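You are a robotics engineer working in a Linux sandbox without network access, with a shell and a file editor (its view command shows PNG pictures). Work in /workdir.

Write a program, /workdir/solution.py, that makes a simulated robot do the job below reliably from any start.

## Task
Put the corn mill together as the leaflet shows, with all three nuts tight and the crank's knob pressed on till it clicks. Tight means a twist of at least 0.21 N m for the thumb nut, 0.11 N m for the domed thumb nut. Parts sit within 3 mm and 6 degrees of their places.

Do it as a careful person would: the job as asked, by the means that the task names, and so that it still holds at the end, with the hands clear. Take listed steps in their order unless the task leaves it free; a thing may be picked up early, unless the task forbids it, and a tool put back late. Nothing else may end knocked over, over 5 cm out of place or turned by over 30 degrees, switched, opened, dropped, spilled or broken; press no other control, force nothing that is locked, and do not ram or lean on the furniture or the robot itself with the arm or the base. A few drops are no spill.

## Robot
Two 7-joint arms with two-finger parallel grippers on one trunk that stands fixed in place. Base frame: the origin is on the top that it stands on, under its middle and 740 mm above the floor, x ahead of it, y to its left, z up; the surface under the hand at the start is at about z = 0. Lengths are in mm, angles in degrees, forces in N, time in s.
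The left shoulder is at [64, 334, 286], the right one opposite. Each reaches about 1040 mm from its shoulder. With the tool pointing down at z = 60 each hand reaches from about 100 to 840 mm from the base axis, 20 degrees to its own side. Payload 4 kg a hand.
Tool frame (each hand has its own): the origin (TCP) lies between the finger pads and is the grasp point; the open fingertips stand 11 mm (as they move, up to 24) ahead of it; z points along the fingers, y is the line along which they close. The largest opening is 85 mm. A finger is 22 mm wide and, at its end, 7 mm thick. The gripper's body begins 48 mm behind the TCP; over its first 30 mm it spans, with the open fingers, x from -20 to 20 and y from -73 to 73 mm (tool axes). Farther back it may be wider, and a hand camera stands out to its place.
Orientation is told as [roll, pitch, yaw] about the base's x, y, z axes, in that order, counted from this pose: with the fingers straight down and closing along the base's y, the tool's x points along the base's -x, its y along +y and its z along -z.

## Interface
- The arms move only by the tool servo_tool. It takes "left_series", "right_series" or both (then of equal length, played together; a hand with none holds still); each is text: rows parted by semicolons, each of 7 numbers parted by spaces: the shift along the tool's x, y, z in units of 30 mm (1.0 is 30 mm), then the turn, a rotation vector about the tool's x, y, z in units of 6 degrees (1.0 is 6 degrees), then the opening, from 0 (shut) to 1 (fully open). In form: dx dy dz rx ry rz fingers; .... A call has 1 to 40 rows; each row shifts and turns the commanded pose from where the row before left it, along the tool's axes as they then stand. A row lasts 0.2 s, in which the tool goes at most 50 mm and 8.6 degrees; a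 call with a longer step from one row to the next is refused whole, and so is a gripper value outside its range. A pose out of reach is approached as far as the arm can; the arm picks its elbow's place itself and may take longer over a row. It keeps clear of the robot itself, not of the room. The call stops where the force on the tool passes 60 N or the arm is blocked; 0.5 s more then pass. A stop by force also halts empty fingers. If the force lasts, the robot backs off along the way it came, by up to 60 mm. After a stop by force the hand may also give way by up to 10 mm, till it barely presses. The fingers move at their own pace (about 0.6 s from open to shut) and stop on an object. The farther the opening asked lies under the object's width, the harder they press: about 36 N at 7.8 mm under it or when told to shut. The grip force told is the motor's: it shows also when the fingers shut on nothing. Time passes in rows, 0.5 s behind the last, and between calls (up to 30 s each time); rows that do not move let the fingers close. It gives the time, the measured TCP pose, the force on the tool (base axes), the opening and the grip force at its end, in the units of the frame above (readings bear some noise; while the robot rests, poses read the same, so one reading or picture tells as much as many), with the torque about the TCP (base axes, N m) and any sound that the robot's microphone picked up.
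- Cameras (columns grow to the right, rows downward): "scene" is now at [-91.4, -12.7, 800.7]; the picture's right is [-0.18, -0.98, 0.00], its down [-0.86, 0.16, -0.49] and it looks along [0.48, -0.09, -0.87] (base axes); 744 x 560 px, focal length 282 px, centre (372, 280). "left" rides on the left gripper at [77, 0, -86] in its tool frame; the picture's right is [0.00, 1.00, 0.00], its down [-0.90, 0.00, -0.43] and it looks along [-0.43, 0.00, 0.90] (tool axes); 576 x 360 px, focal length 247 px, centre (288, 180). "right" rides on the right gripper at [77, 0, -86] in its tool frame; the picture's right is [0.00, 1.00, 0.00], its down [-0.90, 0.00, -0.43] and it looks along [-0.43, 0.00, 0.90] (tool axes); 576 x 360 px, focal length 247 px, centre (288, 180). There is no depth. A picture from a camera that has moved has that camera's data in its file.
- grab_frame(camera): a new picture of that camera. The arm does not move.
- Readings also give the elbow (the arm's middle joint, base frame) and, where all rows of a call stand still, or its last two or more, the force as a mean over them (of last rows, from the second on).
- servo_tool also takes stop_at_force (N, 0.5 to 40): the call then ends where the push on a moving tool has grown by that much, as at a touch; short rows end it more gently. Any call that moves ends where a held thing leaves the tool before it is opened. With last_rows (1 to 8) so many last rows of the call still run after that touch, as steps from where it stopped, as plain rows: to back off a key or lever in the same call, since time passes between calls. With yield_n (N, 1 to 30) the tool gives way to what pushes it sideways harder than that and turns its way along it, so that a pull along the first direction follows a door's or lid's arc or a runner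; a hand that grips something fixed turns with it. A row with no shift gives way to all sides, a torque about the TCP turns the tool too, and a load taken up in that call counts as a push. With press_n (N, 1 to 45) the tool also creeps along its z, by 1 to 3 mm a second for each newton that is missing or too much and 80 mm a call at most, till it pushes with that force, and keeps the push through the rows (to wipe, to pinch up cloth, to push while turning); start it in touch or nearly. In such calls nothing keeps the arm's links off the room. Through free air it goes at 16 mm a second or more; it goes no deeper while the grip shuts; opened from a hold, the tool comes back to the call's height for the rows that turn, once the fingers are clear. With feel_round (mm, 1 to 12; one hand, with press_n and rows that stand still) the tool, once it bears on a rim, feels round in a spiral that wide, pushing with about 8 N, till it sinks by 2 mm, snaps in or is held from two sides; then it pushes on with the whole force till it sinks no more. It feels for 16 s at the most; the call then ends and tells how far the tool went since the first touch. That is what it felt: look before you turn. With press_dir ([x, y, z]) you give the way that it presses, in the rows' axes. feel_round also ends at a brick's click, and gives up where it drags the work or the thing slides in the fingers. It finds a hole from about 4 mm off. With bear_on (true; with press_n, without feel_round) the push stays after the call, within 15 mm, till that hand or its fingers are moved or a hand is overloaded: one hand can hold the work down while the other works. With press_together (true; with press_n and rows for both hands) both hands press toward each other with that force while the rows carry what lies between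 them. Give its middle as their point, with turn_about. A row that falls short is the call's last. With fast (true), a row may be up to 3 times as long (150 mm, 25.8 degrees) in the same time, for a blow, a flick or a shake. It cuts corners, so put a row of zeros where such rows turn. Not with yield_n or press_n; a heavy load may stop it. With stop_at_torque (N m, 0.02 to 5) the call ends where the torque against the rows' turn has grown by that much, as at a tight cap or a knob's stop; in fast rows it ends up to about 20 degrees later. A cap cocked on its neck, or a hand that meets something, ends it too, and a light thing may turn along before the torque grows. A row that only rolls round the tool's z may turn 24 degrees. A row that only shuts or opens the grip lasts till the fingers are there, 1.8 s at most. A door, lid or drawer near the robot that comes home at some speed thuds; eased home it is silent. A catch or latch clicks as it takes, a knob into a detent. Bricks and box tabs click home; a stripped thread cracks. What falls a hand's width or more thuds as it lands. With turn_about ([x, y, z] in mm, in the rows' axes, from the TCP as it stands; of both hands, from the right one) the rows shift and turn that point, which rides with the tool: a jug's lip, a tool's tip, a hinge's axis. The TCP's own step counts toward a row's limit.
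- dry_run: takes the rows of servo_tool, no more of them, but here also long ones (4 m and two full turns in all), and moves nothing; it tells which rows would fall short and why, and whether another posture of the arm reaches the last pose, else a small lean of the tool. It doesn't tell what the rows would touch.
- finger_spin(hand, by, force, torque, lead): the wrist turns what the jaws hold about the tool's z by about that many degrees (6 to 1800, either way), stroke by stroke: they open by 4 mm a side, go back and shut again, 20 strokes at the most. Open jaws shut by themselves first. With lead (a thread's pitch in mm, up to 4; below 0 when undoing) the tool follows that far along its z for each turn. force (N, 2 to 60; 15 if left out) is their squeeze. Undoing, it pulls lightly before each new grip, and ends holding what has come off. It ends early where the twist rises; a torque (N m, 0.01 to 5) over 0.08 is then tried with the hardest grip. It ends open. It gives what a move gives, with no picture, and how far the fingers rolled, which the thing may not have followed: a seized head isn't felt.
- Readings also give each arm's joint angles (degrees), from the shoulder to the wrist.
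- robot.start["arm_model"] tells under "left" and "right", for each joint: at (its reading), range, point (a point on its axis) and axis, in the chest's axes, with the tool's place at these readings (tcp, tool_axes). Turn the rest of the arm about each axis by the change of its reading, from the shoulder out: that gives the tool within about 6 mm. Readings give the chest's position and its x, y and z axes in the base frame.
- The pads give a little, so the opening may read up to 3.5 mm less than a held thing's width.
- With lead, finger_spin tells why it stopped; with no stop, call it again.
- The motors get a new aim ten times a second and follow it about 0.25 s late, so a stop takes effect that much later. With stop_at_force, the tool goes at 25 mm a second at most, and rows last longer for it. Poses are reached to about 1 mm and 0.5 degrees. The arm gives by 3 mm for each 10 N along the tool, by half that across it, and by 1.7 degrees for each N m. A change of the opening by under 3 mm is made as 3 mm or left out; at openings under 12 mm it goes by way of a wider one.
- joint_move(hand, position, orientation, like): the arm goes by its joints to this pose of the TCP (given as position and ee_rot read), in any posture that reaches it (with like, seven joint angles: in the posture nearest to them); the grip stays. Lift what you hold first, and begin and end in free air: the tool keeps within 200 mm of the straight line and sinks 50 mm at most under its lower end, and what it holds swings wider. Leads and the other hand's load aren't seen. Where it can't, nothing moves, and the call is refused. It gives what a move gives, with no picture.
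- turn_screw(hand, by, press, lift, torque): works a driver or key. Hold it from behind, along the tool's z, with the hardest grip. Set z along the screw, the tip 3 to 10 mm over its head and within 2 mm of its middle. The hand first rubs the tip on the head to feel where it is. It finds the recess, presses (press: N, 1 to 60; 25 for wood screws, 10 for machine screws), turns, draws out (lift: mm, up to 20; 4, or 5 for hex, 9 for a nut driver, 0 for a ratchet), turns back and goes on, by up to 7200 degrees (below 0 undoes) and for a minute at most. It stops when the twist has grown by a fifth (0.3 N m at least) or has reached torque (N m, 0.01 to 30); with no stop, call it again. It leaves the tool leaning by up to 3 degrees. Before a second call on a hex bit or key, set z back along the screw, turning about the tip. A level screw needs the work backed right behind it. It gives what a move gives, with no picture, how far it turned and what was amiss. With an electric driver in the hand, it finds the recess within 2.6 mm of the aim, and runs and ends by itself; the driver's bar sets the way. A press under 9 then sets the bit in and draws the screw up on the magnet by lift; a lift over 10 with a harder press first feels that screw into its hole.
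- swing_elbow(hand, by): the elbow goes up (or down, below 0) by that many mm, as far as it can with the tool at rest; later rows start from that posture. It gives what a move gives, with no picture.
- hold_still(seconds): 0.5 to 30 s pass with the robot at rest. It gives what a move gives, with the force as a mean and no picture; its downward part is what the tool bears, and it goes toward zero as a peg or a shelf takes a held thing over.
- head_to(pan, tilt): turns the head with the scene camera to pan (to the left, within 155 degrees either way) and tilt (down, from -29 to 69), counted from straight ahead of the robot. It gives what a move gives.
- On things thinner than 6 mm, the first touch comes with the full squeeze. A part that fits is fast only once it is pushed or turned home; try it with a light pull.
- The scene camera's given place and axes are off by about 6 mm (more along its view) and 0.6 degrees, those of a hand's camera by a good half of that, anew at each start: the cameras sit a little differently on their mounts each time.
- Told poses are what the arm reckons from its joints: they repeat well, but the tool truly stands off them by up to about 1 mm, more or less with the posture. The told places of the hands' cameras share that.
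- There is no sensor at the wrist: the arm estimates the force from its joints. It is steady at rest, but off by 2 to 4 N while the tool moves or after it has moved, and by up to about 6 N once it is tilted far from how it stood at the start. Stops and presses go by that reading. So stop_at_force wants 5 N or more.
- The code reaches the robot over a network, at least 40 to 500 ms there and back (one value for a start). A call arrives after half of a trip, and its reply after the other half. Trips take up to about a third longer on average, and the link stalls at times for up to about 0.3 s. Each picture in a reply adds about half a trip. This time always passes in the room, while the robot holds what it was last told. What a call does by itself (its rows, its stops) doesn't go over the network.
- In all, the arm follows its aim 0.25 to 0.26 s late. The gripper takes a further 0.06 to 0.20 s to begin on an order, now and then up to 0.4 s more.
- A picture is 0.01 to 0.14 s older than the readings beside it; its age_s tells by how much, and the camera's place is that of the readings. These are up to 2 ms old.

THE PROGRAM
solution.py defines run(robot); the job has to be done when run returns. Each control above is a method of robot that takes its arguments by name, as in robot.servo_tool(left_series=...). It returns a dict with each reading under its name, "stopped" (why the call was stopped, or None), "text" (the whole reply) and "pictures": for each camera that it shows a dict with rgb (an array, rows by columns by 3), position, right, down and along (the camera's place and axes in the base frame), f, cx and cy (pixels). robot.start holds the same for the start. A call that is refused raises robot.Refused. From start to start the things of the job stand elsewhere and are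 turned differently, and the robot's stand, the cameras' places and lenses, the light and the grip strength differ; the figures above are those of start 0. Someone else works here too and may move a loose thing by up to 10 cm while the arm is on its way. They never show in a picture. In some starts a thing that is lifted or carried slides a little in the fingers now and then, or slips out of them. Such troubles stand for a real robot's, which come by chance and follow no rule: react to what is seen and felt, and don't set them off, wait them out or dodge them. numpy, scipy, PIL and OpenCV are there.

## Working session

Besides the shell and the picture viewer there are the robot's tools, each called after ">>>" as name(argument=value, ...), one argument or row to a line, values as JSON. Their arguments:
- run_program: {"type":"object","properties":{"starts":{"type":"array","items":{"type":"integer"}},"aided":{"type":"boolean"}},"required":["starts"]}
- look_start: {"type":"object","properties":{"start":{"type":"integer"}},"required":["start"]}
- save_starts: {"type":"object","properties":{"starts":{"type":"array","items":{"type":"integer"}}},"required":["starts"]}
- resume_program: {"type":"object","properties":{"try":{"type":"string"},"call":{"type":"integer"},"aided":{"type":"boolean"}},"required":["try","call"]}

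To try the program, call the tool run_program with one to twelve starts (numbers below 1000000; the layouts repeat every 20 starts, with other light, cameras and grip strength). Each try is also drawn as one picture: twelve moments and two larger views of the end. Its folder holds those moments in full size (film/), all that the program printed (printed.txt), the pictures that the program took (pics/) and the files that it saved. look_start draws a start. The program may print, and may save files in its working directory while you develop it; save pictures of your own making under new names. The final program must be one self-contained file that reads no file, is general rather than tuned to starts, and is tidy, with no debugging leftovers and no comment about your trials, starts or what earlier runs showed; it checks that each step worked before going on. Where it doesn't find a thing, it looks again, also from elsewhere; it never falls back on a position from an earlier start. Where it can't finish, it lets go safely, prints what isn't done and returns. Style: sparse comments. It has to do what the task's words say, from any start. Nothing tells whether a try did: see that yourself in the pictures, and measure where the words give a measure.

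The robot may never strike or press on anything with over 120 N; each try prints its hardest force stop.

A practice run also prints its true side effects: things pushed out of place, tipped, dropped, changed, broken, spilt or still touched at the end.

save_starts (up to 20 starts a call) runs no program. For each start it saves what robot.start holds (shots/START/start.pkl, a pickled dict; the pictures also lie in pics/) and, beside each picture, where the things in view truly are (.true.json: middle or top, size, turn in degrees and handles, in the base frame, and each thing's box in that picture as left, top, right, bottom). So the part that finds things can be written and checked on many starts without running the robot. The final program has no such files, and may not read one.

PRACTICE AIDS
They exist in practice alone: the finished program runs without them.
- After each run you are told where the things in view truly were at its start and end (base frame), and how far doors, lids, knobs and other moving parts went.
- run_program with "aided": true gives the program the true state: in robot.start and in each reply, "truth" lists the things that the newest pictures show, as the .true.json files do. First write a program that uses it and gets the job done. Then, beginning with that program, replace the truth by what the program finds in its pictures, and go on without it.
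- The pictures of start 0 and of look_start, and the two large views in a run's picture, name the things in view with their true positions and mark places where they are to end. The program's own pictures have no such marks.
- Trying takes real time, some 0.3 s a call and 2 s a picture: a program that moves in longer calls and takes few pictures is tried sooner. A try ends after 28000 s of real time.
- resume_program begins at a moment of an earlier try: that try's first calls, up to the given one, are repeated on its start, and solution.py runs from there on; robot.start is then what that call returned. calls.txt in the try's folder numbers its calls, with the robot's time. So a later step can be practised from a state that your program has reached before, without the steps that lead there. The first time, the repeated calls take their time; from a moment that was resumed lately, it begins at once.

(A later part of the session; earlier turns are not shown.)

View /workdir/m.png

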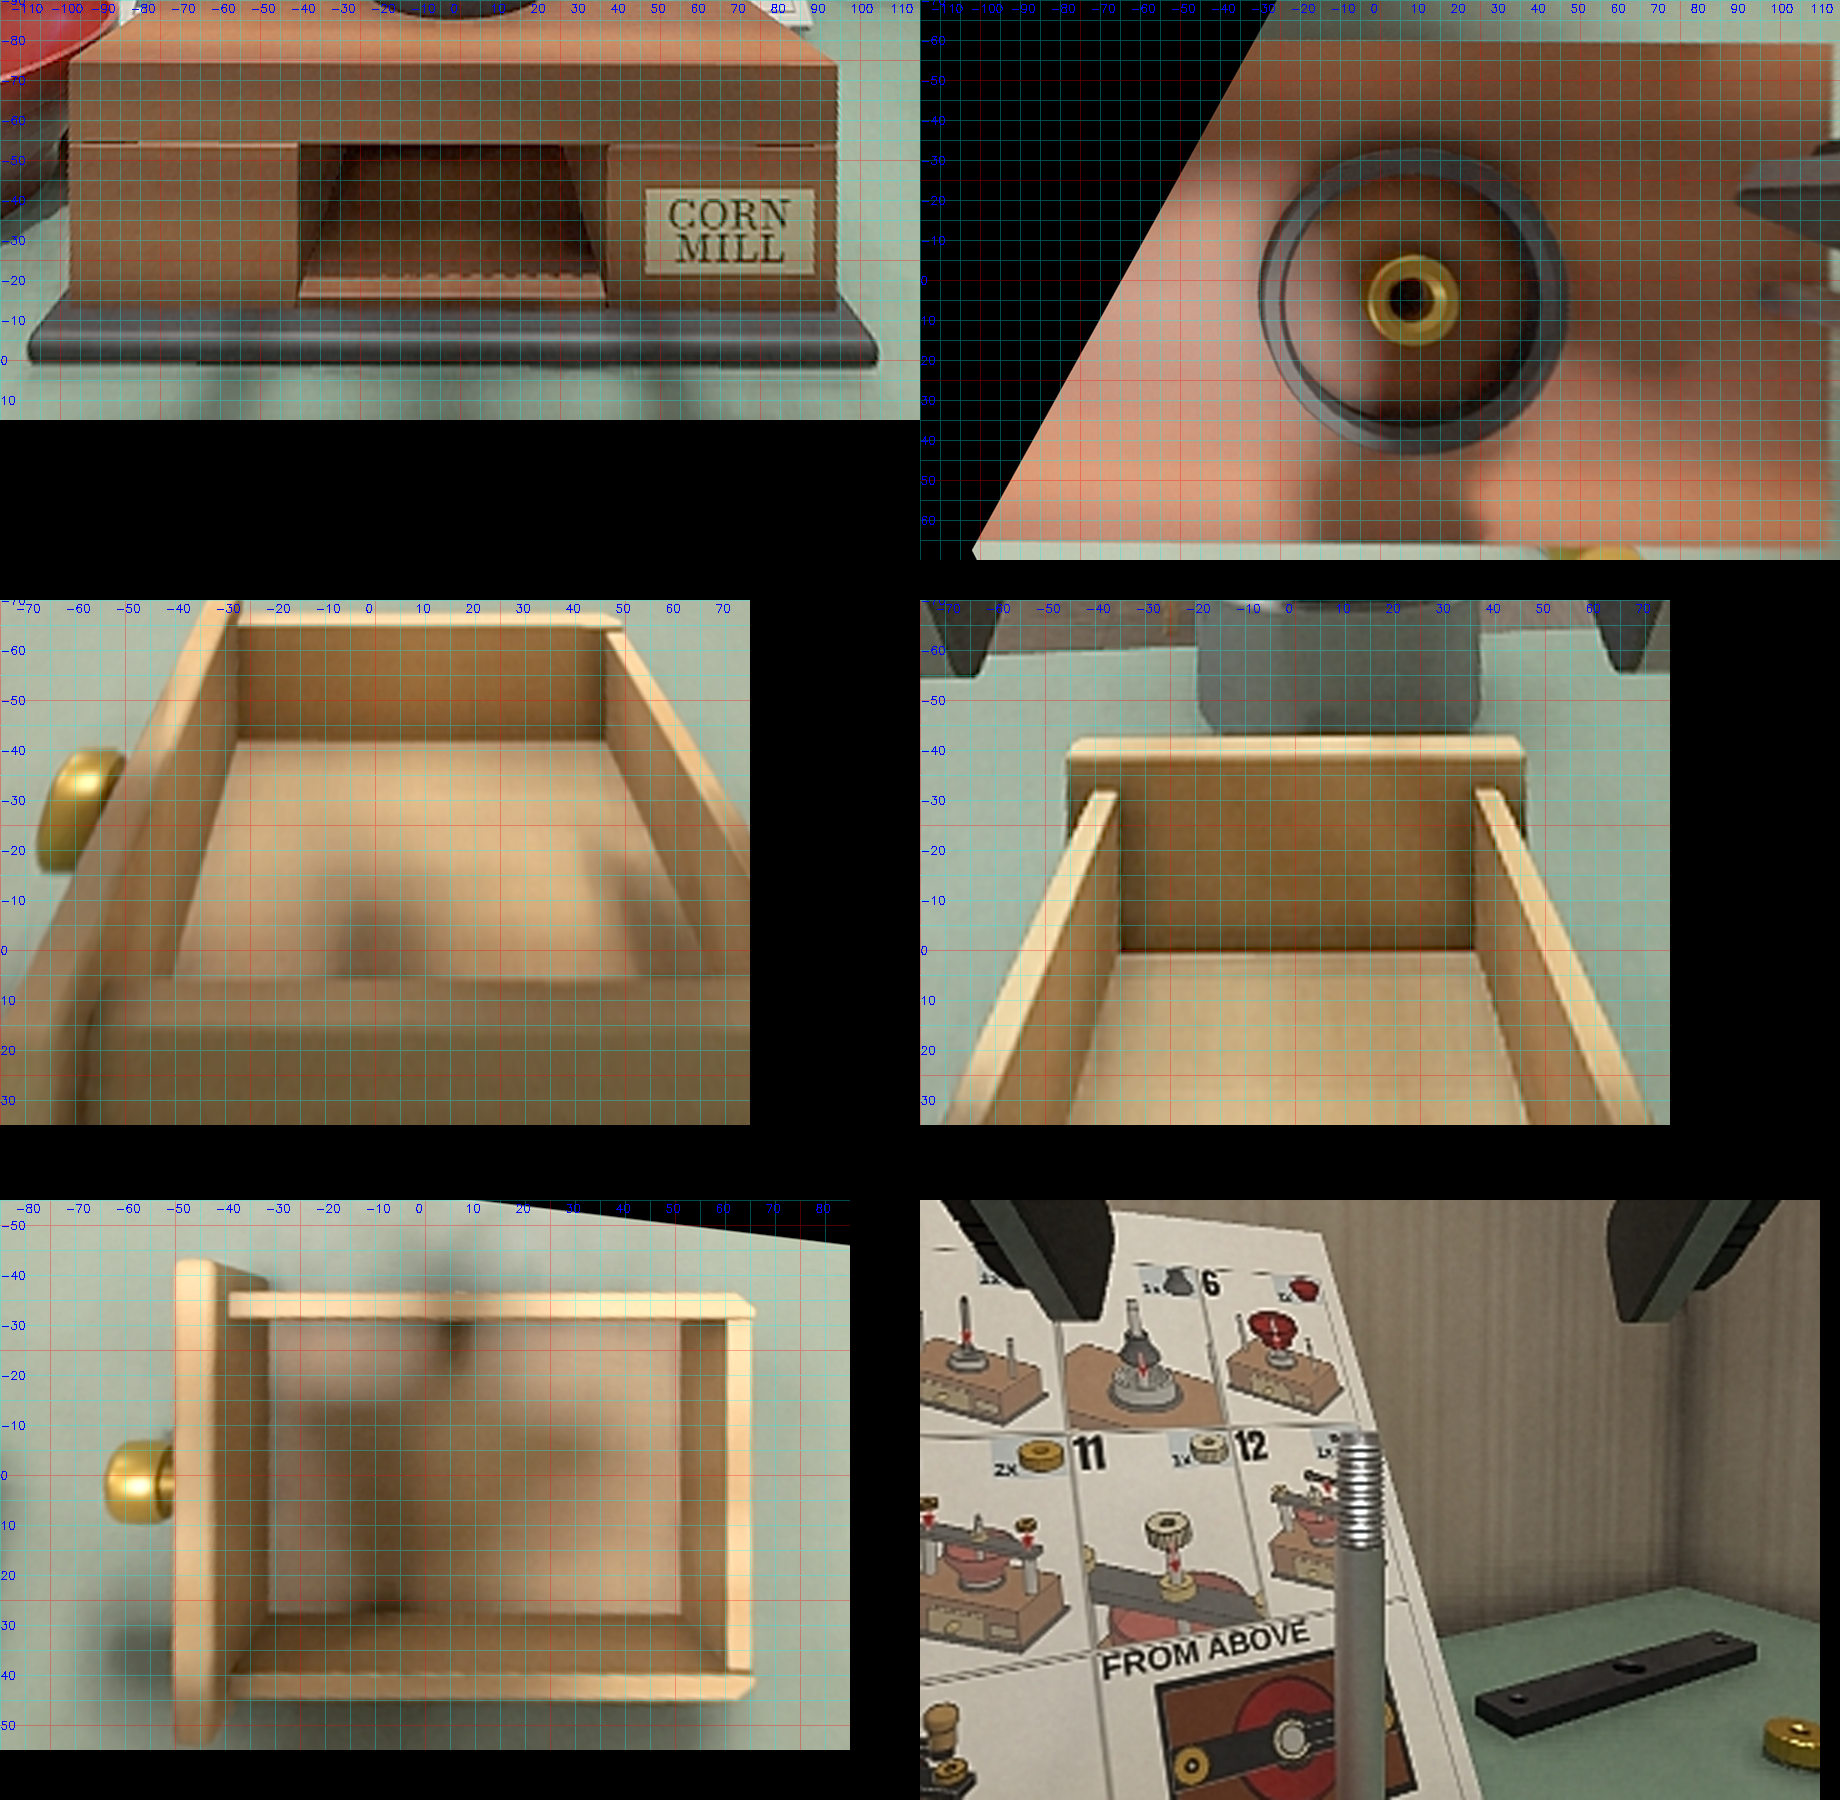

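```bash
cd /workdir && ls && wc -l src/* dev/* && cat src/a_geom.py src/b_solid.py src/c_models.py src/d_kin.py
```

```text
dev
m.png
m0.png
m1.png
pics
runs
shots
show2.py
show_truth.py
solution.py
src
start0
   79 src/a_geom.py
   46 src/b_solid.py
    4 src/c_models.py
   99 src/d_kin.py
  171 src/e_motion.py
   40 src/f_view.py
   53 dev/base.py
   21 dev/crops.py
   25 dev/grid.py
   50 dev/kin.py
   17 dev/mont.py
   87 dev/run_side.py
   31 dev/run_survey.py
   20 dev/side.py
   22 dev/t_table.py
  765 total
"""Puts the corn mill together, step by step as its leaflet shows."""
import itertools
import math

import cv2
import numpy as np
from scipy.spatial.transform import Rotation

X, Y, Z = np.eye(3)
FINGERS_DOWN = np.diag([-1.0, 1.0, -1.0])
FULL_GAP = 85.3


class Trouble(Exception):
    """A step did not work out."""


# ---------------------------------------------------------------- geometry

def unit(v):
    return v / np.maximum(np.linalg.norm(v, axis=-1, keepdims=True), 1e-9)


def wrap(angle, period=360.0):
    return (angle + period / 2) % period - period / 2


def shift(x=0.0, y=0.0, z=0.0):
    T = np.eye(4)
    T[:3, 3] = x, y, z
    return T


def turn(axis, degrees):
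    T = np.eye(4)
    T[:3, :3] = Rotation.from_rotvec(np.asarray(axis) * degrees, degrees=True).as_matrix()
    return T


def pose(R, p):
    T = np.eye(4)
    T[:3, :3], T[:3, 3] = R, p
    return T


def inverse(T):
    return pose(T[:3, :3].T, -T[:3, :3].T @ T[:3, 3])


def apply(T, points):
    return np.asarray(points) @ T[:3, :3].T + T[:3, 3]


def raised(T, by):
    return shift(z=by) @ T


def heading(v):
    return math.degrees(math.atan2(v[1], v[0]))


def angle_between(a, b):
    return math.degrees(math.acos(np.clip(unit(a) @ unit(b), -1, 1)))


def rotvec(T):
    return Rotation.from_matrix(T[:3, :3]).as_rotvec(degrees=True)


def tool_pose(p, yaw, tilt=0.0):
    """Fingers down at p; yaw 0 has the camera on the -x side, and a positive tilt lowers the camera."""
    return shift(*p) @ turn(Z, yaw) @ turn(Y, -tilt) @ pose(FINGERS_DOWN, np.zeros(3))


def between(A, B, step, degrees):
    """Poses on the straight way from A to B, without A."""
    d, r = B[:3, 3] - A[:3, 3], rotvec(inverse(A) @ B)
    n = max(1, math.ceil(np.linalg.norm(d) / step), math.ceil(np.linalg.norm(r) / degrees))
    return [shift(*(d * k / n)) @ A @ turn(r, k / n) for k in range(1, n + 1)]


# ---------------------------------------------------------------- solids

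class Box:
    def __init__(self, xs, ys, zs, look=None, T=np.eye(4)):
        spans = np.array([xs, ys, zs], float)
        self.T, self.half = T @ shift(*spans.mean(1)), np.abs(spans[:, 1] - spans[:, 0]) / 2
        self.back, self.look = inverse(self.T), look

    def distance(self, points):
        d = np.abs(apply(self.back, points)) - self.half
        return np.linalg.norm(np.maximum(d, 0), axis=-1) + np.minimum(d.max(-1), 0)


class Lathe:
    """A body of revolution about z; its section is given counterclockwise as (radius, height)."""
    STEP, PAD = 0.25, 6.0

    def __init__(self, section, look=None, T=np.eye(4)):
        self.section, self.look, self.T, self.back = np.array(section, float), look, T, inverse(T)
        self.low = np.array([0.0, self.section[:, 1].min() - self.PAD])
        self.high = self.section.max(0) + self.PAD
        grid = np.stack(np.meshgrid(*[np.arange(a, b + self.STEP, self.STEP) for a, b in zip(self.low, self.high)],
                                    indexing='ij'), -1)
        nearest, inside = np.full(grid.shape[:2], np.inf), np.zeros(grid.shape[:2], bool)
        for a, b in zip(self.section, np.roll(self.section, -1, 0)):
            if a[0] == b[0] == 0:
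                continue
            t = np.clip((grid - a) @ (b - a) / ((b - a) @ (b - a)), 0, 1)
            nearest = np.minimum(nearest, np.linalg.norm(grid - a - t[..., None] * (b - a), axis=-1))
            if a[1] != b[1]:
                crossing = a[0] + (grid[..., 1] - a[1]) * (b[0] - a[0]) / (b[1] - a[1])
                inside ^= ((a[1] > grid[..., 1]) != (b[1] > grid[..., 1])) & (grid[..., 0] < crossing)
        self.field = np.where(inside, -nearest, nearest)

    def distance(self, points):
        p = apply(self.back, points)
        rz = np.stack([np.hypot(p[..., 0], p[..., 1]), p[..., 2]], -1)
        near = np.clip(rz, self.low, self.high)
        i = np.rint((near - self.low) / self.STEP).astype(int)
        return self.field[i[..., 0], i[..., 1]] + np.linalg.norm(rz - near, axis=-1) * 0.9


def tube(outer, inner, low, high, look=None, T=np.eye(4)):
    return Lathe([(inner, low), (outer, low), (outer, high), (inner, high)], look, T)

MAST = Box((-130, 60), (-45, 45), (0, 950))
PEDESTAL = tube(50, 0, 0, 290)
COARSE_HAND = np.array([[0, 0, -10, 60], [0, 0, -70, 80], [20, 0, -140, 80]], float)


# ---------------------------------------------------------------- the arm's shape

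def fingertip(gap):
    """How far the fingertips stand ahead of the TCP at this opening."""
    return math.sqrt(57.5 ** 2 - (gap / 2 - 5.7) ** 2) - 33.0


def beads(a, b, radius, count):
    return [[*p, radius] for p in np.linspace(a, b, count)]


def hand_spheres(gap):
    """The gripper as spheres (x, y, z, radius) in the tool frame."""
    y, tip, share = gap / 2, fingertip(gap), gap / FULL_GAP
    spheres = []
    for s in (-1, 1):
        for x in (-7.5, 0, 7.5):
            spheres += beads((x, s * (y + 3.7), tip - 3.7), (x, s * (y + 3.7), tip - 34), 3.9, 6)
            spheres += beads((x, s * (y + 10), tip - 10), (x, s * (y + 10), tip - 34), 4.5, 4)
        for x in (-9, 9):
            spheres += beads((x, s * (y + 20), tip - 47), (x, s * (55 + 9 * share), -63 - 22 * share), 10, 6)
            spheres += beads((x, s * (y + 9), tip - 43), (x, s * 13, -76), 10, 5)
        spheres += [[0, s * 28, -78, 22], [77, s * 8, -95, 20]]
        spheres += beads((60, s * 10, -165), (60, s * 32, -165), 24, 2)
    spheres += [[0, 0, -68, 21], [50, 0, -112, 10]] + beads((0, 0, -118), (0, 0, -178), 43, 3)
    return np.array(spheres)


class Chain:
    """Kinematics of one arm, from the model that the robot tells."""
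    LINKS = ((1, 2, 2, 62), (2, 3, 3, 58), (3, 3, 1, 68), (3, 4, 4, 52), (4, 5, 2, 50), (5, 6, 3, 48))

    def __init__(self, model, chest):
        self.zero, self.limits = np.array(model['at']), np.array(model['range'])
        self.points, self.axes = np.array(model['point']) + chest, unit(np.array(model['axis']))
        self.cross = [np.cross(a, -np.eye(3)) for a in self.axes]
        self.tool = pose(Rotation.from_matrix(np.array(model['tool_axes']).T).as_matrix(),
                         np.array(model['tcp']) + chest)
        T, points, axes = self.forward(np.zeros(7))
        self.shoulder = np.array([*points[0, :2], points[1, 2]])
        self.upper, self.fore, self.hand = np.diff([points[1, 2], points[3, 2], points[5, 2], T[2, 3]])
        self.signs = np.sign(axes.sum(1))

    def forward(self, q):
        """Tool pose, joint points and joint axes, for one posture or a stack of them."""
        a = np.radians(np.asarray(q) - self.zero)[..., None, None]
        R, t = np.eye(3), np.zeros(3)
        points, axes = np.empty((2, *a.shape[:-2], 3))
        for i, K in enumerate(self.cross):
            points[..., i, :], axes[..., i, :] = R @ self.points[i] + t, R @ self.axes[i]
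            R = R @ (np.eye(3) + np.sin(a[..., i, :, :]) * K + (1 - np.cos(a[..., i, :, :])) * (K @ K))
            t = points[..., i, :] - R @ self.points[i]
        T = np.zeros((*a.shape[:-3], 4, 4))
        T[..., :3, :3], T[..., :3, 3], T[..., 3, 3] = R @ self.tool[:3, :3], R @ self.tool[:3, 3] + t, 1
        return T, points, axes

    def refine(self, T, q):
        """The posture near q that reaches T with the third joint unchanged."""
        q, free = np.array(q, float), [0, 1, 3, 4, 5, 6]
        for _ in range(20):
            now, points, axes = self.forward(q)
            error = np.r_[T[:3, 3] - now[:3, 3], 300 * np.radians(rotvec(T @ inverse(now)))]
            if np.linalg.norm(error) < 0.3:
                return q
            J = np.vstack([np.cross(axes, now[:3, 3] - points).T, 300 * axes.T])[:, free]
            step = np.degrees(np.linalg.solve(J.T @ J + 25 * np.eye(6), J.T @ error))
            q[free] += step * min(1, 25 / np.abs(step).max())
        return None

    def posture(self, T):
        """The elbow-up posture for a tool pose, or None."""
        reach = T[:3, 3] - self.hand * T[:3, 2] - self.shoulder
        d, u, f = np.linalg.norm(reach), self.upper, self.fore
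        if not 240 < d < u + f - 2:
            return None
        bend = math.degrees(math.acos((d * d - u * u - f * f) / (2 * u * f)))
        lean = angle_between(reach, Z) - math.degrees(math.acos((u * u + d * d - f * f) / (2 * u * d)))
        q = np.array([heading(reach), lean, 0, bend, 0, 0, 0]) * self.signs
        W = self.forward(q)[0][:3, :3].T @ T[:3, :3]
        q[4:] = np.array([heading(-W[:, 2]), angle_between(W[:, 2], Z), -heading(W[2])]) * self.signs[4:]
        q = self.refine(T, q)
        return q if q is not None and self.slack(q) > 0 else None

    def slack(self, q):
        """Degrees left to the nearest joint limit, less a reserve."""
        return np.minimum(q - self.limits[:, 0], self.limits[:, 1] - q).min() - 2.0

    def spheres(self, qs, hand):
        """Centres (postures, spheres, 3) and radii of the links, then of the given tool-frame spheres."""
        T, points, _ = self.forward(np.atleast_2d(qs))
        centres, radii = [], []
        for a, b, count, radius in self.LINKS:
            for t in np.arange(count) / count:
                centres.append(points[:, a] * (1 - t) + points[:, b] * t)
                radii.append(radius)
        in_hand = np.einsum('nij,sj->nsi', T[:, :3, :3], hand[:, :3]) + T[:, None, :3, 3]
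        return np.concatenate([np.stack(centres, 1), in_hand], 1), np.r_[radii, hand[:, 3]]
```

```bash
cd /workdir && cat src/e_motion.py src/f_view.py dev/run_side.py dev/mont.py
```

```text
# ---------------------------------------------------------------- room and motion

class Room:
    """The table with its two walls, and everything that stands on it."""
    HALF = np.array([400.0, 600.0])

    def __init__(self, table):
        self.table, self.things, self.arms = table, [], []

    def wall_distance(self, points):
        p = apply(inverse(self.table), points)
        return np.minimum(self.HALF[0] - p[..., 0], self.HALF[1] + p[..., 1])

    def edge_distance(self, points):
        return (self.HALF - np.abs(apply(inverse(self.table), points)[..., :2])).min(-1)

    def fixed_distance(self, points):
        """Distance to the mast and to the arms' pedestals."""
        d = MAST.distance(points)
        for arm in self.arms:
            d = np.minimum(d, PEDESTAL.distance(points - arm.chain.shoulder * [1, 1, 0]))
        return d

    def clearance(self, arm, qs, hand, ignore=(), other=True):
        """Free space round the hand at each posture. The links and the robot itself get extra room."""
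        centres, radii = arm.chain.spheres(qs, hand)
        links = len(radii) - len(hand)
        radii[:links] += 5
        d = np.minimum(self.wall_distance(centres) - 10, self.fixed_distance(centres) - 12)
        d[:, :3] = np.inf
        d[:, 3:links] = np.minimum(d[:, 3:links], centres[:, 3:links, 2])
        for thing in self.things:
            if thing not in ignore:
                near = np.linalg.norm(centres - thing.centre, axis=-1) < thing.model.radius + radii + 60
                if near.any():
                    d[near] = np.minimum(d[near], thing.distance(centres[near]))
        free = (d - radii).min(1)
        pairs = [(centres[:, links:], radii[links:], centres[:, :5], radii[:5] - 8)]
        if other:
            twin = self.arms[arm is self.arms[0]]
            pairs.append((centres, radii + 10, *twin.chain.spheres(twin.q, COARSE_HAND)))
        for a, ra, b, rb in pairs:
            free = np.minimum(free, (np.linalg.norm(a[:, :, None] - b[:, None], axis=-1) - ra[:, None] - rb).min((1, 2)))
        return np.minimum(free, 60.0)


class Arm:
    PARK = np.array([0.0, -22.0, 0.0, 100.0, 0.0, 102.0, 0.0])

    def __init__(self, robot, name, room):
        self.robot, self.name, self.room = robot, name, room
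        self.chain = Chain(robot.start['arm_model'][name], np.array(robot.start['chest position']))
        self.mount, self.load, self.opening = np.eye(4), None, 1.0
        self.read(robot.start)
        self.aim = self.T
        room.arms.append(self)

    def read(self, reply):
        def get(key):
            return np.array(reply[f'{self.name}_{key}'], float)
        self.reply = reply
        R = Rotation.from_euler('xyz', get('ee_rot'), degrees=True).as_matrix() @ FINGERS_DOWN
        self.T, self.q, self.gap = pose(R, get('position')), get('joint angles'), float(get('finger_gap'))
        self.force, self.torque = get('contact_force'), get('wrist_torque')
        self.squeeze = float(get('finger_force'))

    def call(self, tool, **arguments):
        reply = getattr(self.robot, tool)(**arguments)
        for arm in self.room.arms:
            arm.read(reply)
        return reply

    def rest(self, seconds=0.5):
        return self.call('hold_still', seconds=seconds)

    def spheres(self):
        hand = hand_spheres(self.gap)
        if self.load is None:
            return hand
        return np.vstack([hand, self.load.model.spheres_at(self.load.in_hand)])

    def rows(self, poses):
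        rows, last = [], self.aim
        for T in poses:
            step = inverse(last) @ T
            rows.append(' '.join(f'{v:.5f}' for v in [*step[:3, 3] / 30, *rotvec(step) / 6, self.opening]))
            last = T
        return '; '.join(rows)

    def play(self, poses, **options):
        """Runs the tool through the poses; tells why it stopped, or None."""
        for i in range(0, len(poses), 40):
            chunk = poses[i:i + 40]
            reply = self.call('servo_tool', **{f'{self.name}_series': self.rows(chunk)}, **options)
            self.aim = chunk[-1]
            if reply['stopped'] or 'press_n' in options:
                self.aim = self.T
            if reply['stopped']:
                return reply['stopped']
        return None

    def line(self, *goals, step=40.0, degrees=8.0, **options):
        poses = [self.aim]
        for goal in goals:
            poses += between(poses[-1], goal, step, degrees)
        return self.play(poses[1:], **options)

    def fingers(self, gap):
        self.opening = float(np.clip(gap / FULL_GAP, 0, 1))
        return self.play([self.aim])

    def joint_way_is_free(self, a, b, hand, margin, floor):
        n = 2 + int(np.abs(b - a).max() / 3)
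        qs = np.linspace(a, b, n)
        centres, radii = self.chain.spheres(qs[[0, -1]], hand)
        floor = min(floor, (centres[..., 2] - radii).min() - 3)
        centres, radii = self.chain.spheres(qs, hand)
        if (centres[..., 2] - radii).min() < floor:
            return False
        free = self.room.clearance(self, qs, hand)
        ramp = np.abs(qs - a).max(1) * 0.7, np.abs(qs - b).max(1) * 0.7
        return bool(np.all(free >= np.minimum(margin, np.minimum(free[0] + ramp[0], free[-1] + ramp[1]) - 1)))

    def joint_way(self, goal, margin=20.0, floor=100.0):
        """Postures that lead to the goal without touching anything, or None."""
        hand = self.spheres()
        if self.joint_way_is_free(self.q, goal, hand, margin, floor):
            return [goal]
        vias = []
        for share, (lean, bend) in itertools.product((0.0, 0.5, 1.0), ((5, 85), (-5, 95), (15, 60), (-22, 100), (-10, 70))):
            for q7 in {self.q[6], goal[6]}:
                q1 = self.q[0] + share * (goal[0] - self.q[0])
                vias.append(np.array([q1, lean, 0, bend, 0, 180 - lean - bend, q7]))
        vias = [v for v in vias if self.room.clearance(self, v, hand)[0] > margin]
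        outs = [v for v in vias if self.joint_way_is_free(self.q, v, hand, margin, floor)]
        ins = [v for v in vias if self.joint_way_is_free(v, goal, hand, margin, floor)]
        ways = [[a, goal] if a is b else [a, b, goal] for a in outs for b in ins]
        ways.sort(key=lambda way: np.abs(np.diff([self.q, *way], axis=0)).max(1).sum() + 30 * len(way))
        return next((w for w in ways if len(w) == 2 or self.joint_way_is_free(w[0], w[1], hand, margin, floor)), None)

    def joint_step(self, q, T=None, depth=0):
        T = self.chain.forward(q)[0] if T is None else T
        angles = Rotation.from_matrix(T[:3, :3] @ FINGERS_DOWN).as_euler('xyz', degrees=True)
        try:
            reply = self.call('joint_move', hand=self.name, position=T[:3, 3].tolist(), orientation=angles.tolist(),
                              like=q.tolist())
        except self.robot.Refused as refusal:
            print('refused', depth, refusal)
            if depth == 2:
                raise Trouble(f'the {self.name} arm finds no way: {refusal}')
            self.joint_step((self.q + q) / 2, None, depth + 1)
            return self.joint_step(q, T, depth + 1)
        self.aim = self.T if reply['stopped'] else T
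        return reply['stopped']

    def travel(self, q, T=None):
        way = self.joint_way(q)
        if way is None:
            raise Trouble(f'the {self.name} arm has no free way')
        for via in way:
            stopped = self.joint_step(via, T if via is q else None)
            if stopped:
                return stopped
        return None

    def park(self):
        goal = np.r_[self.PARK[:6], np.clip(self.q[6], -120, 120)]
        if np.abs(goal - self.q)[:6].max() > 12:
            self.travel(goal)


# ---------------------------------------------------------------- pictures

class View:
    def __init__(self, picture, tool=None, mount=np.eye(4)):
        self.rgb = picture['rgb'].astype(np.float32)
        self.f, self.centre = picture['f'], np.array([picture['cx'], picture['cy']]) - 0.5
        axes = np.array([picture['right'], picture['down'], picture['along']]).T
        self.told = pose(Rotation.from_matrix(axes).as_matrix(), picture['position'])
        self.T = self.told @ mount
        self.size = np.array(self.rgb.shape[1::-1])

    def project(self, points):
        p = (points - self.T[:3, 3]) @ self.T[:3, :3]
        return self.centre + self.f * p[..., :2] / np.maximum(p[..., 2:], 1.0)

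    def on_level(self, pixels, z=0.0):
        rays = np.concatenate([(pixels - self.centre) / self.f, np.ones_like(pixels[..., :1])], -1) @ self.T[:3, :3].T
        return self.T[:3, 3] + rays * ((z - self.T[2, 3]) / np.minimum(rays[..., 2], -1e-3))[..., None]

    def pixels(self):
        return np.stack(np.meshgrid(np.arange(self.size[0]), np.arange(self.size[1])), -1).astype(float)


def find_table(view):
    """The table's frame: x towards the back wall, -y towards the side wall."""
    log = np.log(cv2.GaussianBlur(view.rgb, (0, 0), 1.5) + 4)
    over_red, over_both = log[..., 1] - log[..., 0], log[..., 1] - (log[..., 0] + log[..., 2]) / 2
    ground = view.on_level(view.pixels())
    ahead = (np.abs(ground[..., 0] - 250) < 200) & (np.abs(ground[..., 1]) < 300)
    green = (over_both > 0.6 * np.median(over_both[ahead])) & (over_red > np.median(over_red[ahead]) - 0.12)
    green &= np.linalg.norm(ground[..., :2], axis=-1) < 1300
    green = cv2.morphologyEx(green.astype(np.uint8), cv2.MORPH_OPEN, np.ones((5, 5)))
    _, labels, stats, _ = cv2.connectedComponentsWithStats(green)
    green = (green > 0) & (stats[labels, cv2.CC_STAT_AREA] > 300)
    middle, sides, angle = cv2.minAreaRect(ground[green][:, :2].astype(np.float32))
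    if np.abs(np.sort(sides) / 2 - Room.HALF).max() > 40:
        return None
    return shift(*middle) @ turn(Z, wrap(angle + 90 * (sides[0] > sides[1]), 180))

import pickle
np.set_printoptions(precision=1,suppress=True,linewidth=150)
class BT:
    def __init__(s, t):
        s.name = t['name']; s.centre = np.array(t['centre'], float); sz = np.array(t['size']) / 2
        if s.name == 'crank knob': sz = np.array([25, 25, 18])
        T = shift(*s.centre) @ turn(Z, t['yaw'])
        s.T = T
        s.boxes = [Box((-sz[0], sz[0]), (-sz[1], sz[1]), (-sz[2], sz[2]), T=T)]
        if s.name == 'corn mill case':
            s.boxes = [Box((-108, 108), (-68, 68), (-88, -4), T=T), Box((82, 94), (-5, 5), (-88, 88), T=T), Box((-94, -82), (-5, 5), (-88, 88), T=T)]
        if s.name == 'leaflet':
            s.boxes = [Box((-210, 210), (0, 150), (0, 297), T=T @ shift(0, -96, -133) @ turn(X, -27))]
        s.model = s; s.radius = np.linalg.norm(sz)
    def distance(s, p): return np.min([b.distance(p) for b in s.boxes], 0)
def run(robot):
    room = Room(find_table(View(robot.start['pictures']['scene'])))
    arms = [Arm(robot, n, room) for n in ('left', 'right')]
    log = []; seen = {}
    def note(o):
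        for t in o['truth']: seen[(t['name'], round(t['centre'][0] / 9), round(t['centre'][1] / 9))] = t
    note(robot.start)
    def snap(cam, a=None, tag=''):
        if a: a.rest()
        o = robot.grab_frame(camera=cam); note(o)
        log.append(dict(tag=tag, hand=cam, T=a and a.T, q=[b.q for b in arms], gap=a and a.gap, pic=o['pictures'][cam], truth=o.get('truth')))
    for a in arms:
        if a.T[2,3] < 330: a.line(raised(a.T, 330 - a.T[2,3]))
    for a in arms: a.park()
    snap('scene')
    room.things = [BT(t) for t in seen.values()]
    print([t.name for t in room.things])
    def view(tag, target, dist, tilts, yaws, below=8):
        best = None
        for a in arms:
            for tilt in tilts:
                for yaw in yaws:
                    T = tool_pose([0, 0, 0], yaw, tilt)
                    cam = apply(T, [77, 0, -86]); ang = math.radians(25.5 - below)
                    d = T[:3, :3] @ [-math.sin(ang), 0, math.cos(ang)]
                    T = shift(*(np.array(target) - d * dist - cam)) @ T
                    q = a.chain.posture(T)
                    if q is None: continue
                    h = a.spheres()
                    if (apply(T, h[:, :3])[:, 2] - h[:, 3]).min() < 8: continue
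                    ups = [a.chain.posture(raised(T, z)) for z in np.linspace(0, max(0, 270 - T[2, 3]), 8)]
                    if any(u is None for u in ups): continue
                    c = room.clearance(a, np.array(ups), h, other=False).min()
                    ray = np.linspace(apply(T, [77, 0, -86]), target, 30)
                    if any(t.distance(ray).min() < 15 for t in room.things if t.name not in tag and not (t.name == 'spindle holder' and tag == 'spindle')): continue
                    sc = min(c, 25) - abs(q[6]) / 30 - abs(tilt - tilts[0]) / 2
                    if c > 9 and (best is None or sc > best[0]): best = (sc, a, T, ups[-1])
        if best is None: print('no view', tag); return
        _, a, T, q = best
        arms[a is arms[0]].park()
        up = raised(T, max(0, 270 - T[2, 3]))
        try:
            print(tag, a.name, a.travel(q, up), a.line(T), T[:3, 3])
        except Trouble as e:
            print(e); return
        snap(a.name, a, tag); a.line(up)
    al = range(0, 360, 15)
    for z in (150, 500):
        view('mast', [-30, 0, z], 330, (64, 50), range(-135, -89, 15))
    view('mast', [0, 0, 250], 330, (64, 50), (180, 165, 195))
    done = set()
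    for t in room.things:
        if t.name in ('leaflet', 'spindle holder') or t.name in done: continue
        done.add(t.name)
        yaw = heading(t.T[:3, 0])
        if t.name == 'corn mill case':
            view(t.name, apply(t.T, [0, -64, -50]), 170, (45, 35, 25), [yaw + 90])
            view(t.name, apply(t.T, [0, 0, 20]), 200, (40, 30, 20), [yaw + 90])
            view(t.name, apply(t.T, [88, 0, 70]), 115, (60, 50, 40), al)
            view(t.name, apply(t.T, [0, 0, -10]), 120, (10, 0), al)
        elif t.name == 'spindle':
            view(t.name, t.centre + [0, 0, 62], 115, (62, 55, 45), al)
            view(t.name, t.centre + [0, 0, -30], 150, (50, 40, 30), al)
        elif t.name in ('meal drawer', 'crank', 'bridge'):
            view(t.name, t.centre, 160, (45, 35, 25), [yaw, yaw + 180])
            view(t.name, t.centre, 160, (45, 35, 25), [yaw + 90, yaw - 90])
            view(t.name, t.centre, 160, (0, -10), al, 15)
        else:
            view(t.name, t.centre, 150 if t.name == 'hopper' else 120, (48, 42, 35, 25), al)
            view(t.name, t.centre + [0, 0, t.centre[2]], 130, (0, -10), al, 15)
    pickle.dump(dict(log=log, table=room.table, start={k:v for k,v in robot.start.items()}), open('log.pkl', 'wb'))
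import sys
from PIL import Image, ImageDraw
def mont(files,out,cols=3,rot=False,scale=1.0,crop=None):
    ims=[Image.open(f).convert('RGB') for f in files]
    if crop: ims=[i.crop(crop) for i in ims]
    if rot: ims=[i.rotate(180) for i in ims]
    ims=[i.resize((int(i.width*scale),int(i.height*scale)),Image.LANCZOS) for i in ims]
    w=max(i.width for i in ims);h=max(i.height for i in ims)
    M=Image.new('RGB',(cols*w,-(-len(ims)//cols)*h))
    for k,i in enumerate(ims):
        ImageDraw.Draw(i).text((3,3),files[k].split('/')[-1],fill=(255,255,0))
        M.paste(i,((k%cols)*w,(k//cols)*h))
    M.save(out)
if __name__=='__main__':
    import argparse
    a=argparse.ArgumentParser();a.add_argument('f',nargs='+');a.add_argument('-o',default='m.png');a.add_argument('-c',type=int,default=3);a.add_argument('-r',action='store_true');a.add_argument('-s',type=float,default=1.0);a.add_argument('--crop',type=int,nargs=4)
    a=a.parse_args();mont(a.f,a.o,a.c,a.r,a.s,a.crop)
```

```bash
cd /workdir && ls runs/007_start6 runs/007_start6/pics start0/pics shots/0 shots/0/pics && python3 -c "
import pickle
for r in ['007_start6','007_start10']:
    d=pickle.load(open(f'runs/{r}/log.pkl','rb'))
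    print(r,[(i,e['tag'],e['hand']) for i,e in enumerate(d['log'])])
print(d['log'][5]['truth'])
print(d['log'][5]['pic'].keys())
"
```

```text
runs/007_start6:
calls.txt
film
film.png
log.pkl
pics
printed.txt
solution.py

runs/007_start6/pics:
000_left.json
000_left.png
000_right.json
000_right.png
000_scene.json
000_scene.png
006_scene.json
006_scene.png
011_left.json
011_left.png
019_right.json
019_right.png
027_left.json
027_left.png
033_left.json
033_left.png
039_left.json
039_left.png
047_right.json
047_right.png
053_right.json
053_right.png
061_left.json
061_left.png
069_right.json
069_right.png
077_left.json
077_left.png
091_left.json
091_left.png
097_left.json
097_left.png
103_left.json
103_left.png
109_left.json
109_left.png
116_right.json
116_right.png
122_right.json
122_right.png
128_right.json
128_right.png
134_right.json
134_right.png
140_right.json
140_right.png
145_right.json
145_right.png
151_right.json
151_right.png
158_left.json
158_left.png
164_left.json
164_left.png
169_left.json
169_left.png
176_right.json
176_right.png
181_right.json
181_right.png
187_right.json
187_right.png
193_right.json
193_right.png
198_right.json
198_right.png
205_left.json
205_left.png
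211_left.json
211_left.png
216_left.json
216_left.png

shots/0:
pics
start.pkl

shots/0/pics:
000_left.json
000_left.png
000_left.true.json
000_right.json
000_right.png
000_right.true.json
000_scene.json
000_scene.png
000_scene.true.json

start0/pics:
000_left.json
000_left.png
000_right.json
000_right.png
000_scene.json
000_scene.png
007_start6 [(0, '', 'scene'), (1, 'mast', 'left'), (2, 'mast', 'right'), (3, 'corn mill case', 'left'), (4, 'corn mill case', 'left'), (5, 'corn mill case', 'left'), (6, 'corn mill case', 'right'), (7, 'meal drawer', 'right'), (8, 'meal drawer', 'left'), (9, 'meal drawer', 'right'), (10, 'ring burr', 'left'), (11, 'spindle', 'left'), (12, 'spindle', 'left'), (13, 'hopper', 'left'), (14, 'hopper', 'left'), (15, 'bridge', 'right'), (16, 'bridge', 'right'), (17, 'brass bush', 'right'), (18, 'brass bush', 'right'), (19, 'setting ring', 'right'), (20, 'setting ring', 'right'), (21, 'crank', 'right'), (22, 'crank', 'left'), (23, 'sleeve', 'left'), (24, 'sleeve', 'left'), (25, 'thumb nut', 'right'), (26, 'thumb nut', 'right'), (27, 'domed thumb nut', 'right'), (28, 'domed thumb nut', 'right'), (29, 'crank knob', 'right'), (30, 'crank knob', 'left'), (31, 'cone burr', 'left'), (32, 'cone burr', 'left')]
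007_start10 [(0, '', 'scene'), (1, 'mast', 'left'), (2, 'mast', 'left'), (3, 'corn mill case', 'left'), (4, 'corn mill case', 'right'), (5, 'corn mill case', 'right'), (6, 'corn mill case', 'left'), (7, 'meal drawer', 'left'), (8, 'meal drawer', 'left'), (9, 'meal drawer', 'right'), (10, 'ring burr', 'left'), (11, 'ring burr', 'left'), (12, 'spindle', 'left'), (13, 'spindle', 'left'), (14, 'cone burr', 'left'), (15, 'cone burr', 'right'), (16, 'hopper', 'left'), (17, 'hopper', 'left'), (18, 'bridge', 'right'), (19, 'bridge', 'right'), (20, 'bridge', 'right'), (21, 'brass bush', 'right'), (22, 'brass bush', 'right'), (23, 'setting ring', 'right'), (24, 'crank', 'right'), (25, 'crank', 'right'), (26, 'sleeve', 'left'), (27, 'sleeve', 'left'), (28, 'thumb nut', 'right'), (29, 'thumb nut', 'right'), (30, 'domed thumb nut', 'right'), (31, 'domed thumb nut', 'right')]
[{'name': 'corn mill case', 'centre': [269.0, -94.0, 88.0], 'size': [216.0, 136.0, 176.0], 'yaw': 171.0, 'tilt': 0, 'foot_top_z': [0.0, 176.0]}, {'name': 'meal drawer', 'centre': [188.0, 93.0, 22.0], 'size': [92.0, 131.0, 44.0], 'yaw': -125.0, 'tilt': 0, 'foot_top_z': [0.0, 44.0]}, {'name': 'ring burr', 'centre': [276.0, 417.0, 13.0], 'size': [56.0, 56.0, 26.0], 'yaw': 105.0, 'tilt': 0, 'foot_top_z': [0.0, 26.0]}, {'name': 'spindle', 'centre': [282.0, 327.0, 84.0], 'size': [18.0, 18.0, 152.0], 'yaw': -71.0, 'tilt': 0, 'foot_top_z': [8.0, 160.0]}, {'name': 'cone burr', 'centre': [403.0, 249.0, 16.0], 'size': [38.0, 38.0, 32.0], 'yaw': 59.0, 'tilt': 0, 'foot_top_z': [0.0, 32.0]}, {'name': 'hopper', 'centre': [424.0, 90.0, 29.0], 'size': [106.0, 106.0, 57.0], 'yaw': -109.0, 'tilt': 0, 'foot_top_z': [0.0, 57.0]}, {'name': 'bridge', 'centre': [405.0, -352.0, 6.0], 'size': [210.0, 32.0, 12.0], 'yaw': -171.0, 'tilt': 0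, 'foot_top_z': [0.0, 12.0]}, {'name': 'brass bush', 'centre': [599.0, -359.0, 12.0], 'size': [27.0, 27.0, 24.0], 'yaw': -154.0, 'tilt': 0, 'foot_top_z': [0.0, 24.0]}, {'name': 'setting ring', 'centre': [185.0, -310.0, 8.0], 'size': [34.0, 34.0, 16.0], 'yaw': -131.0, 'tilt': 0, 'foot_top_z': [0.0, 16.0]}, {'name': 'crank', 'centre': [333.0, -227.0, 16.0], 'size': [103.0, 23.0, 32.0], 'yaw': -179.0, 'tilt': 0, 'foot_top_z': [0.0, 32.0]}, {'name': 'sleeve', 'centre': [550.0, 226.0, 38.0], 'size': [20.0, 19.0, 76.0], 'yaw': -107.0, 'tilt': 0, 'foot_top_z': [0.0, 76.0]}, {'name': 'sleeve', 'centre': [371.0, 301.0, 38.0], 'size': [20.0, 19.0, 76.0], 'yaw': -86.0, 'tilt': 0, 'foot_top_z': [0.0, 76.0]}, {'name': 'thumb nut', 'centre': [399.0, -436.0, 8.0], 'size': [30.0, 30.0, 15.0], 'yaw': 168.0, 'tilt': 0, 'foot_top_z': [0.0, 15.0]}, {'name': 'thumb nut', 'centre': [358.0, -539.0, 8.0], 'size': [30.0, 30.0, 15.0], 'yaw': -18.0, 'tilt': 0, 'foot_top_z': [0.0, 15.0]}, {'name': 'domed thumb nut', 'centre': [542.0, -439.0, 10.0], 'size': [25.0, 25.0, 19.0], 'yaw': -72.0, 'tilt': 0, 'foot_top_z': [0.0, 19.0]}, {'name': 'crank knob', 'centre': [177.0, -449.0, 15.0], 'size': [32.0, 32.0, 45.0], 'yaw': 146.0, 'tilt': 83, 'foot_top_z': [-4.0, 34.0]}]
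dict_keys(['position', 'right', 'down', 'along', 'f', 'cx', 'cy', 'age_s', 'rgb'])
```

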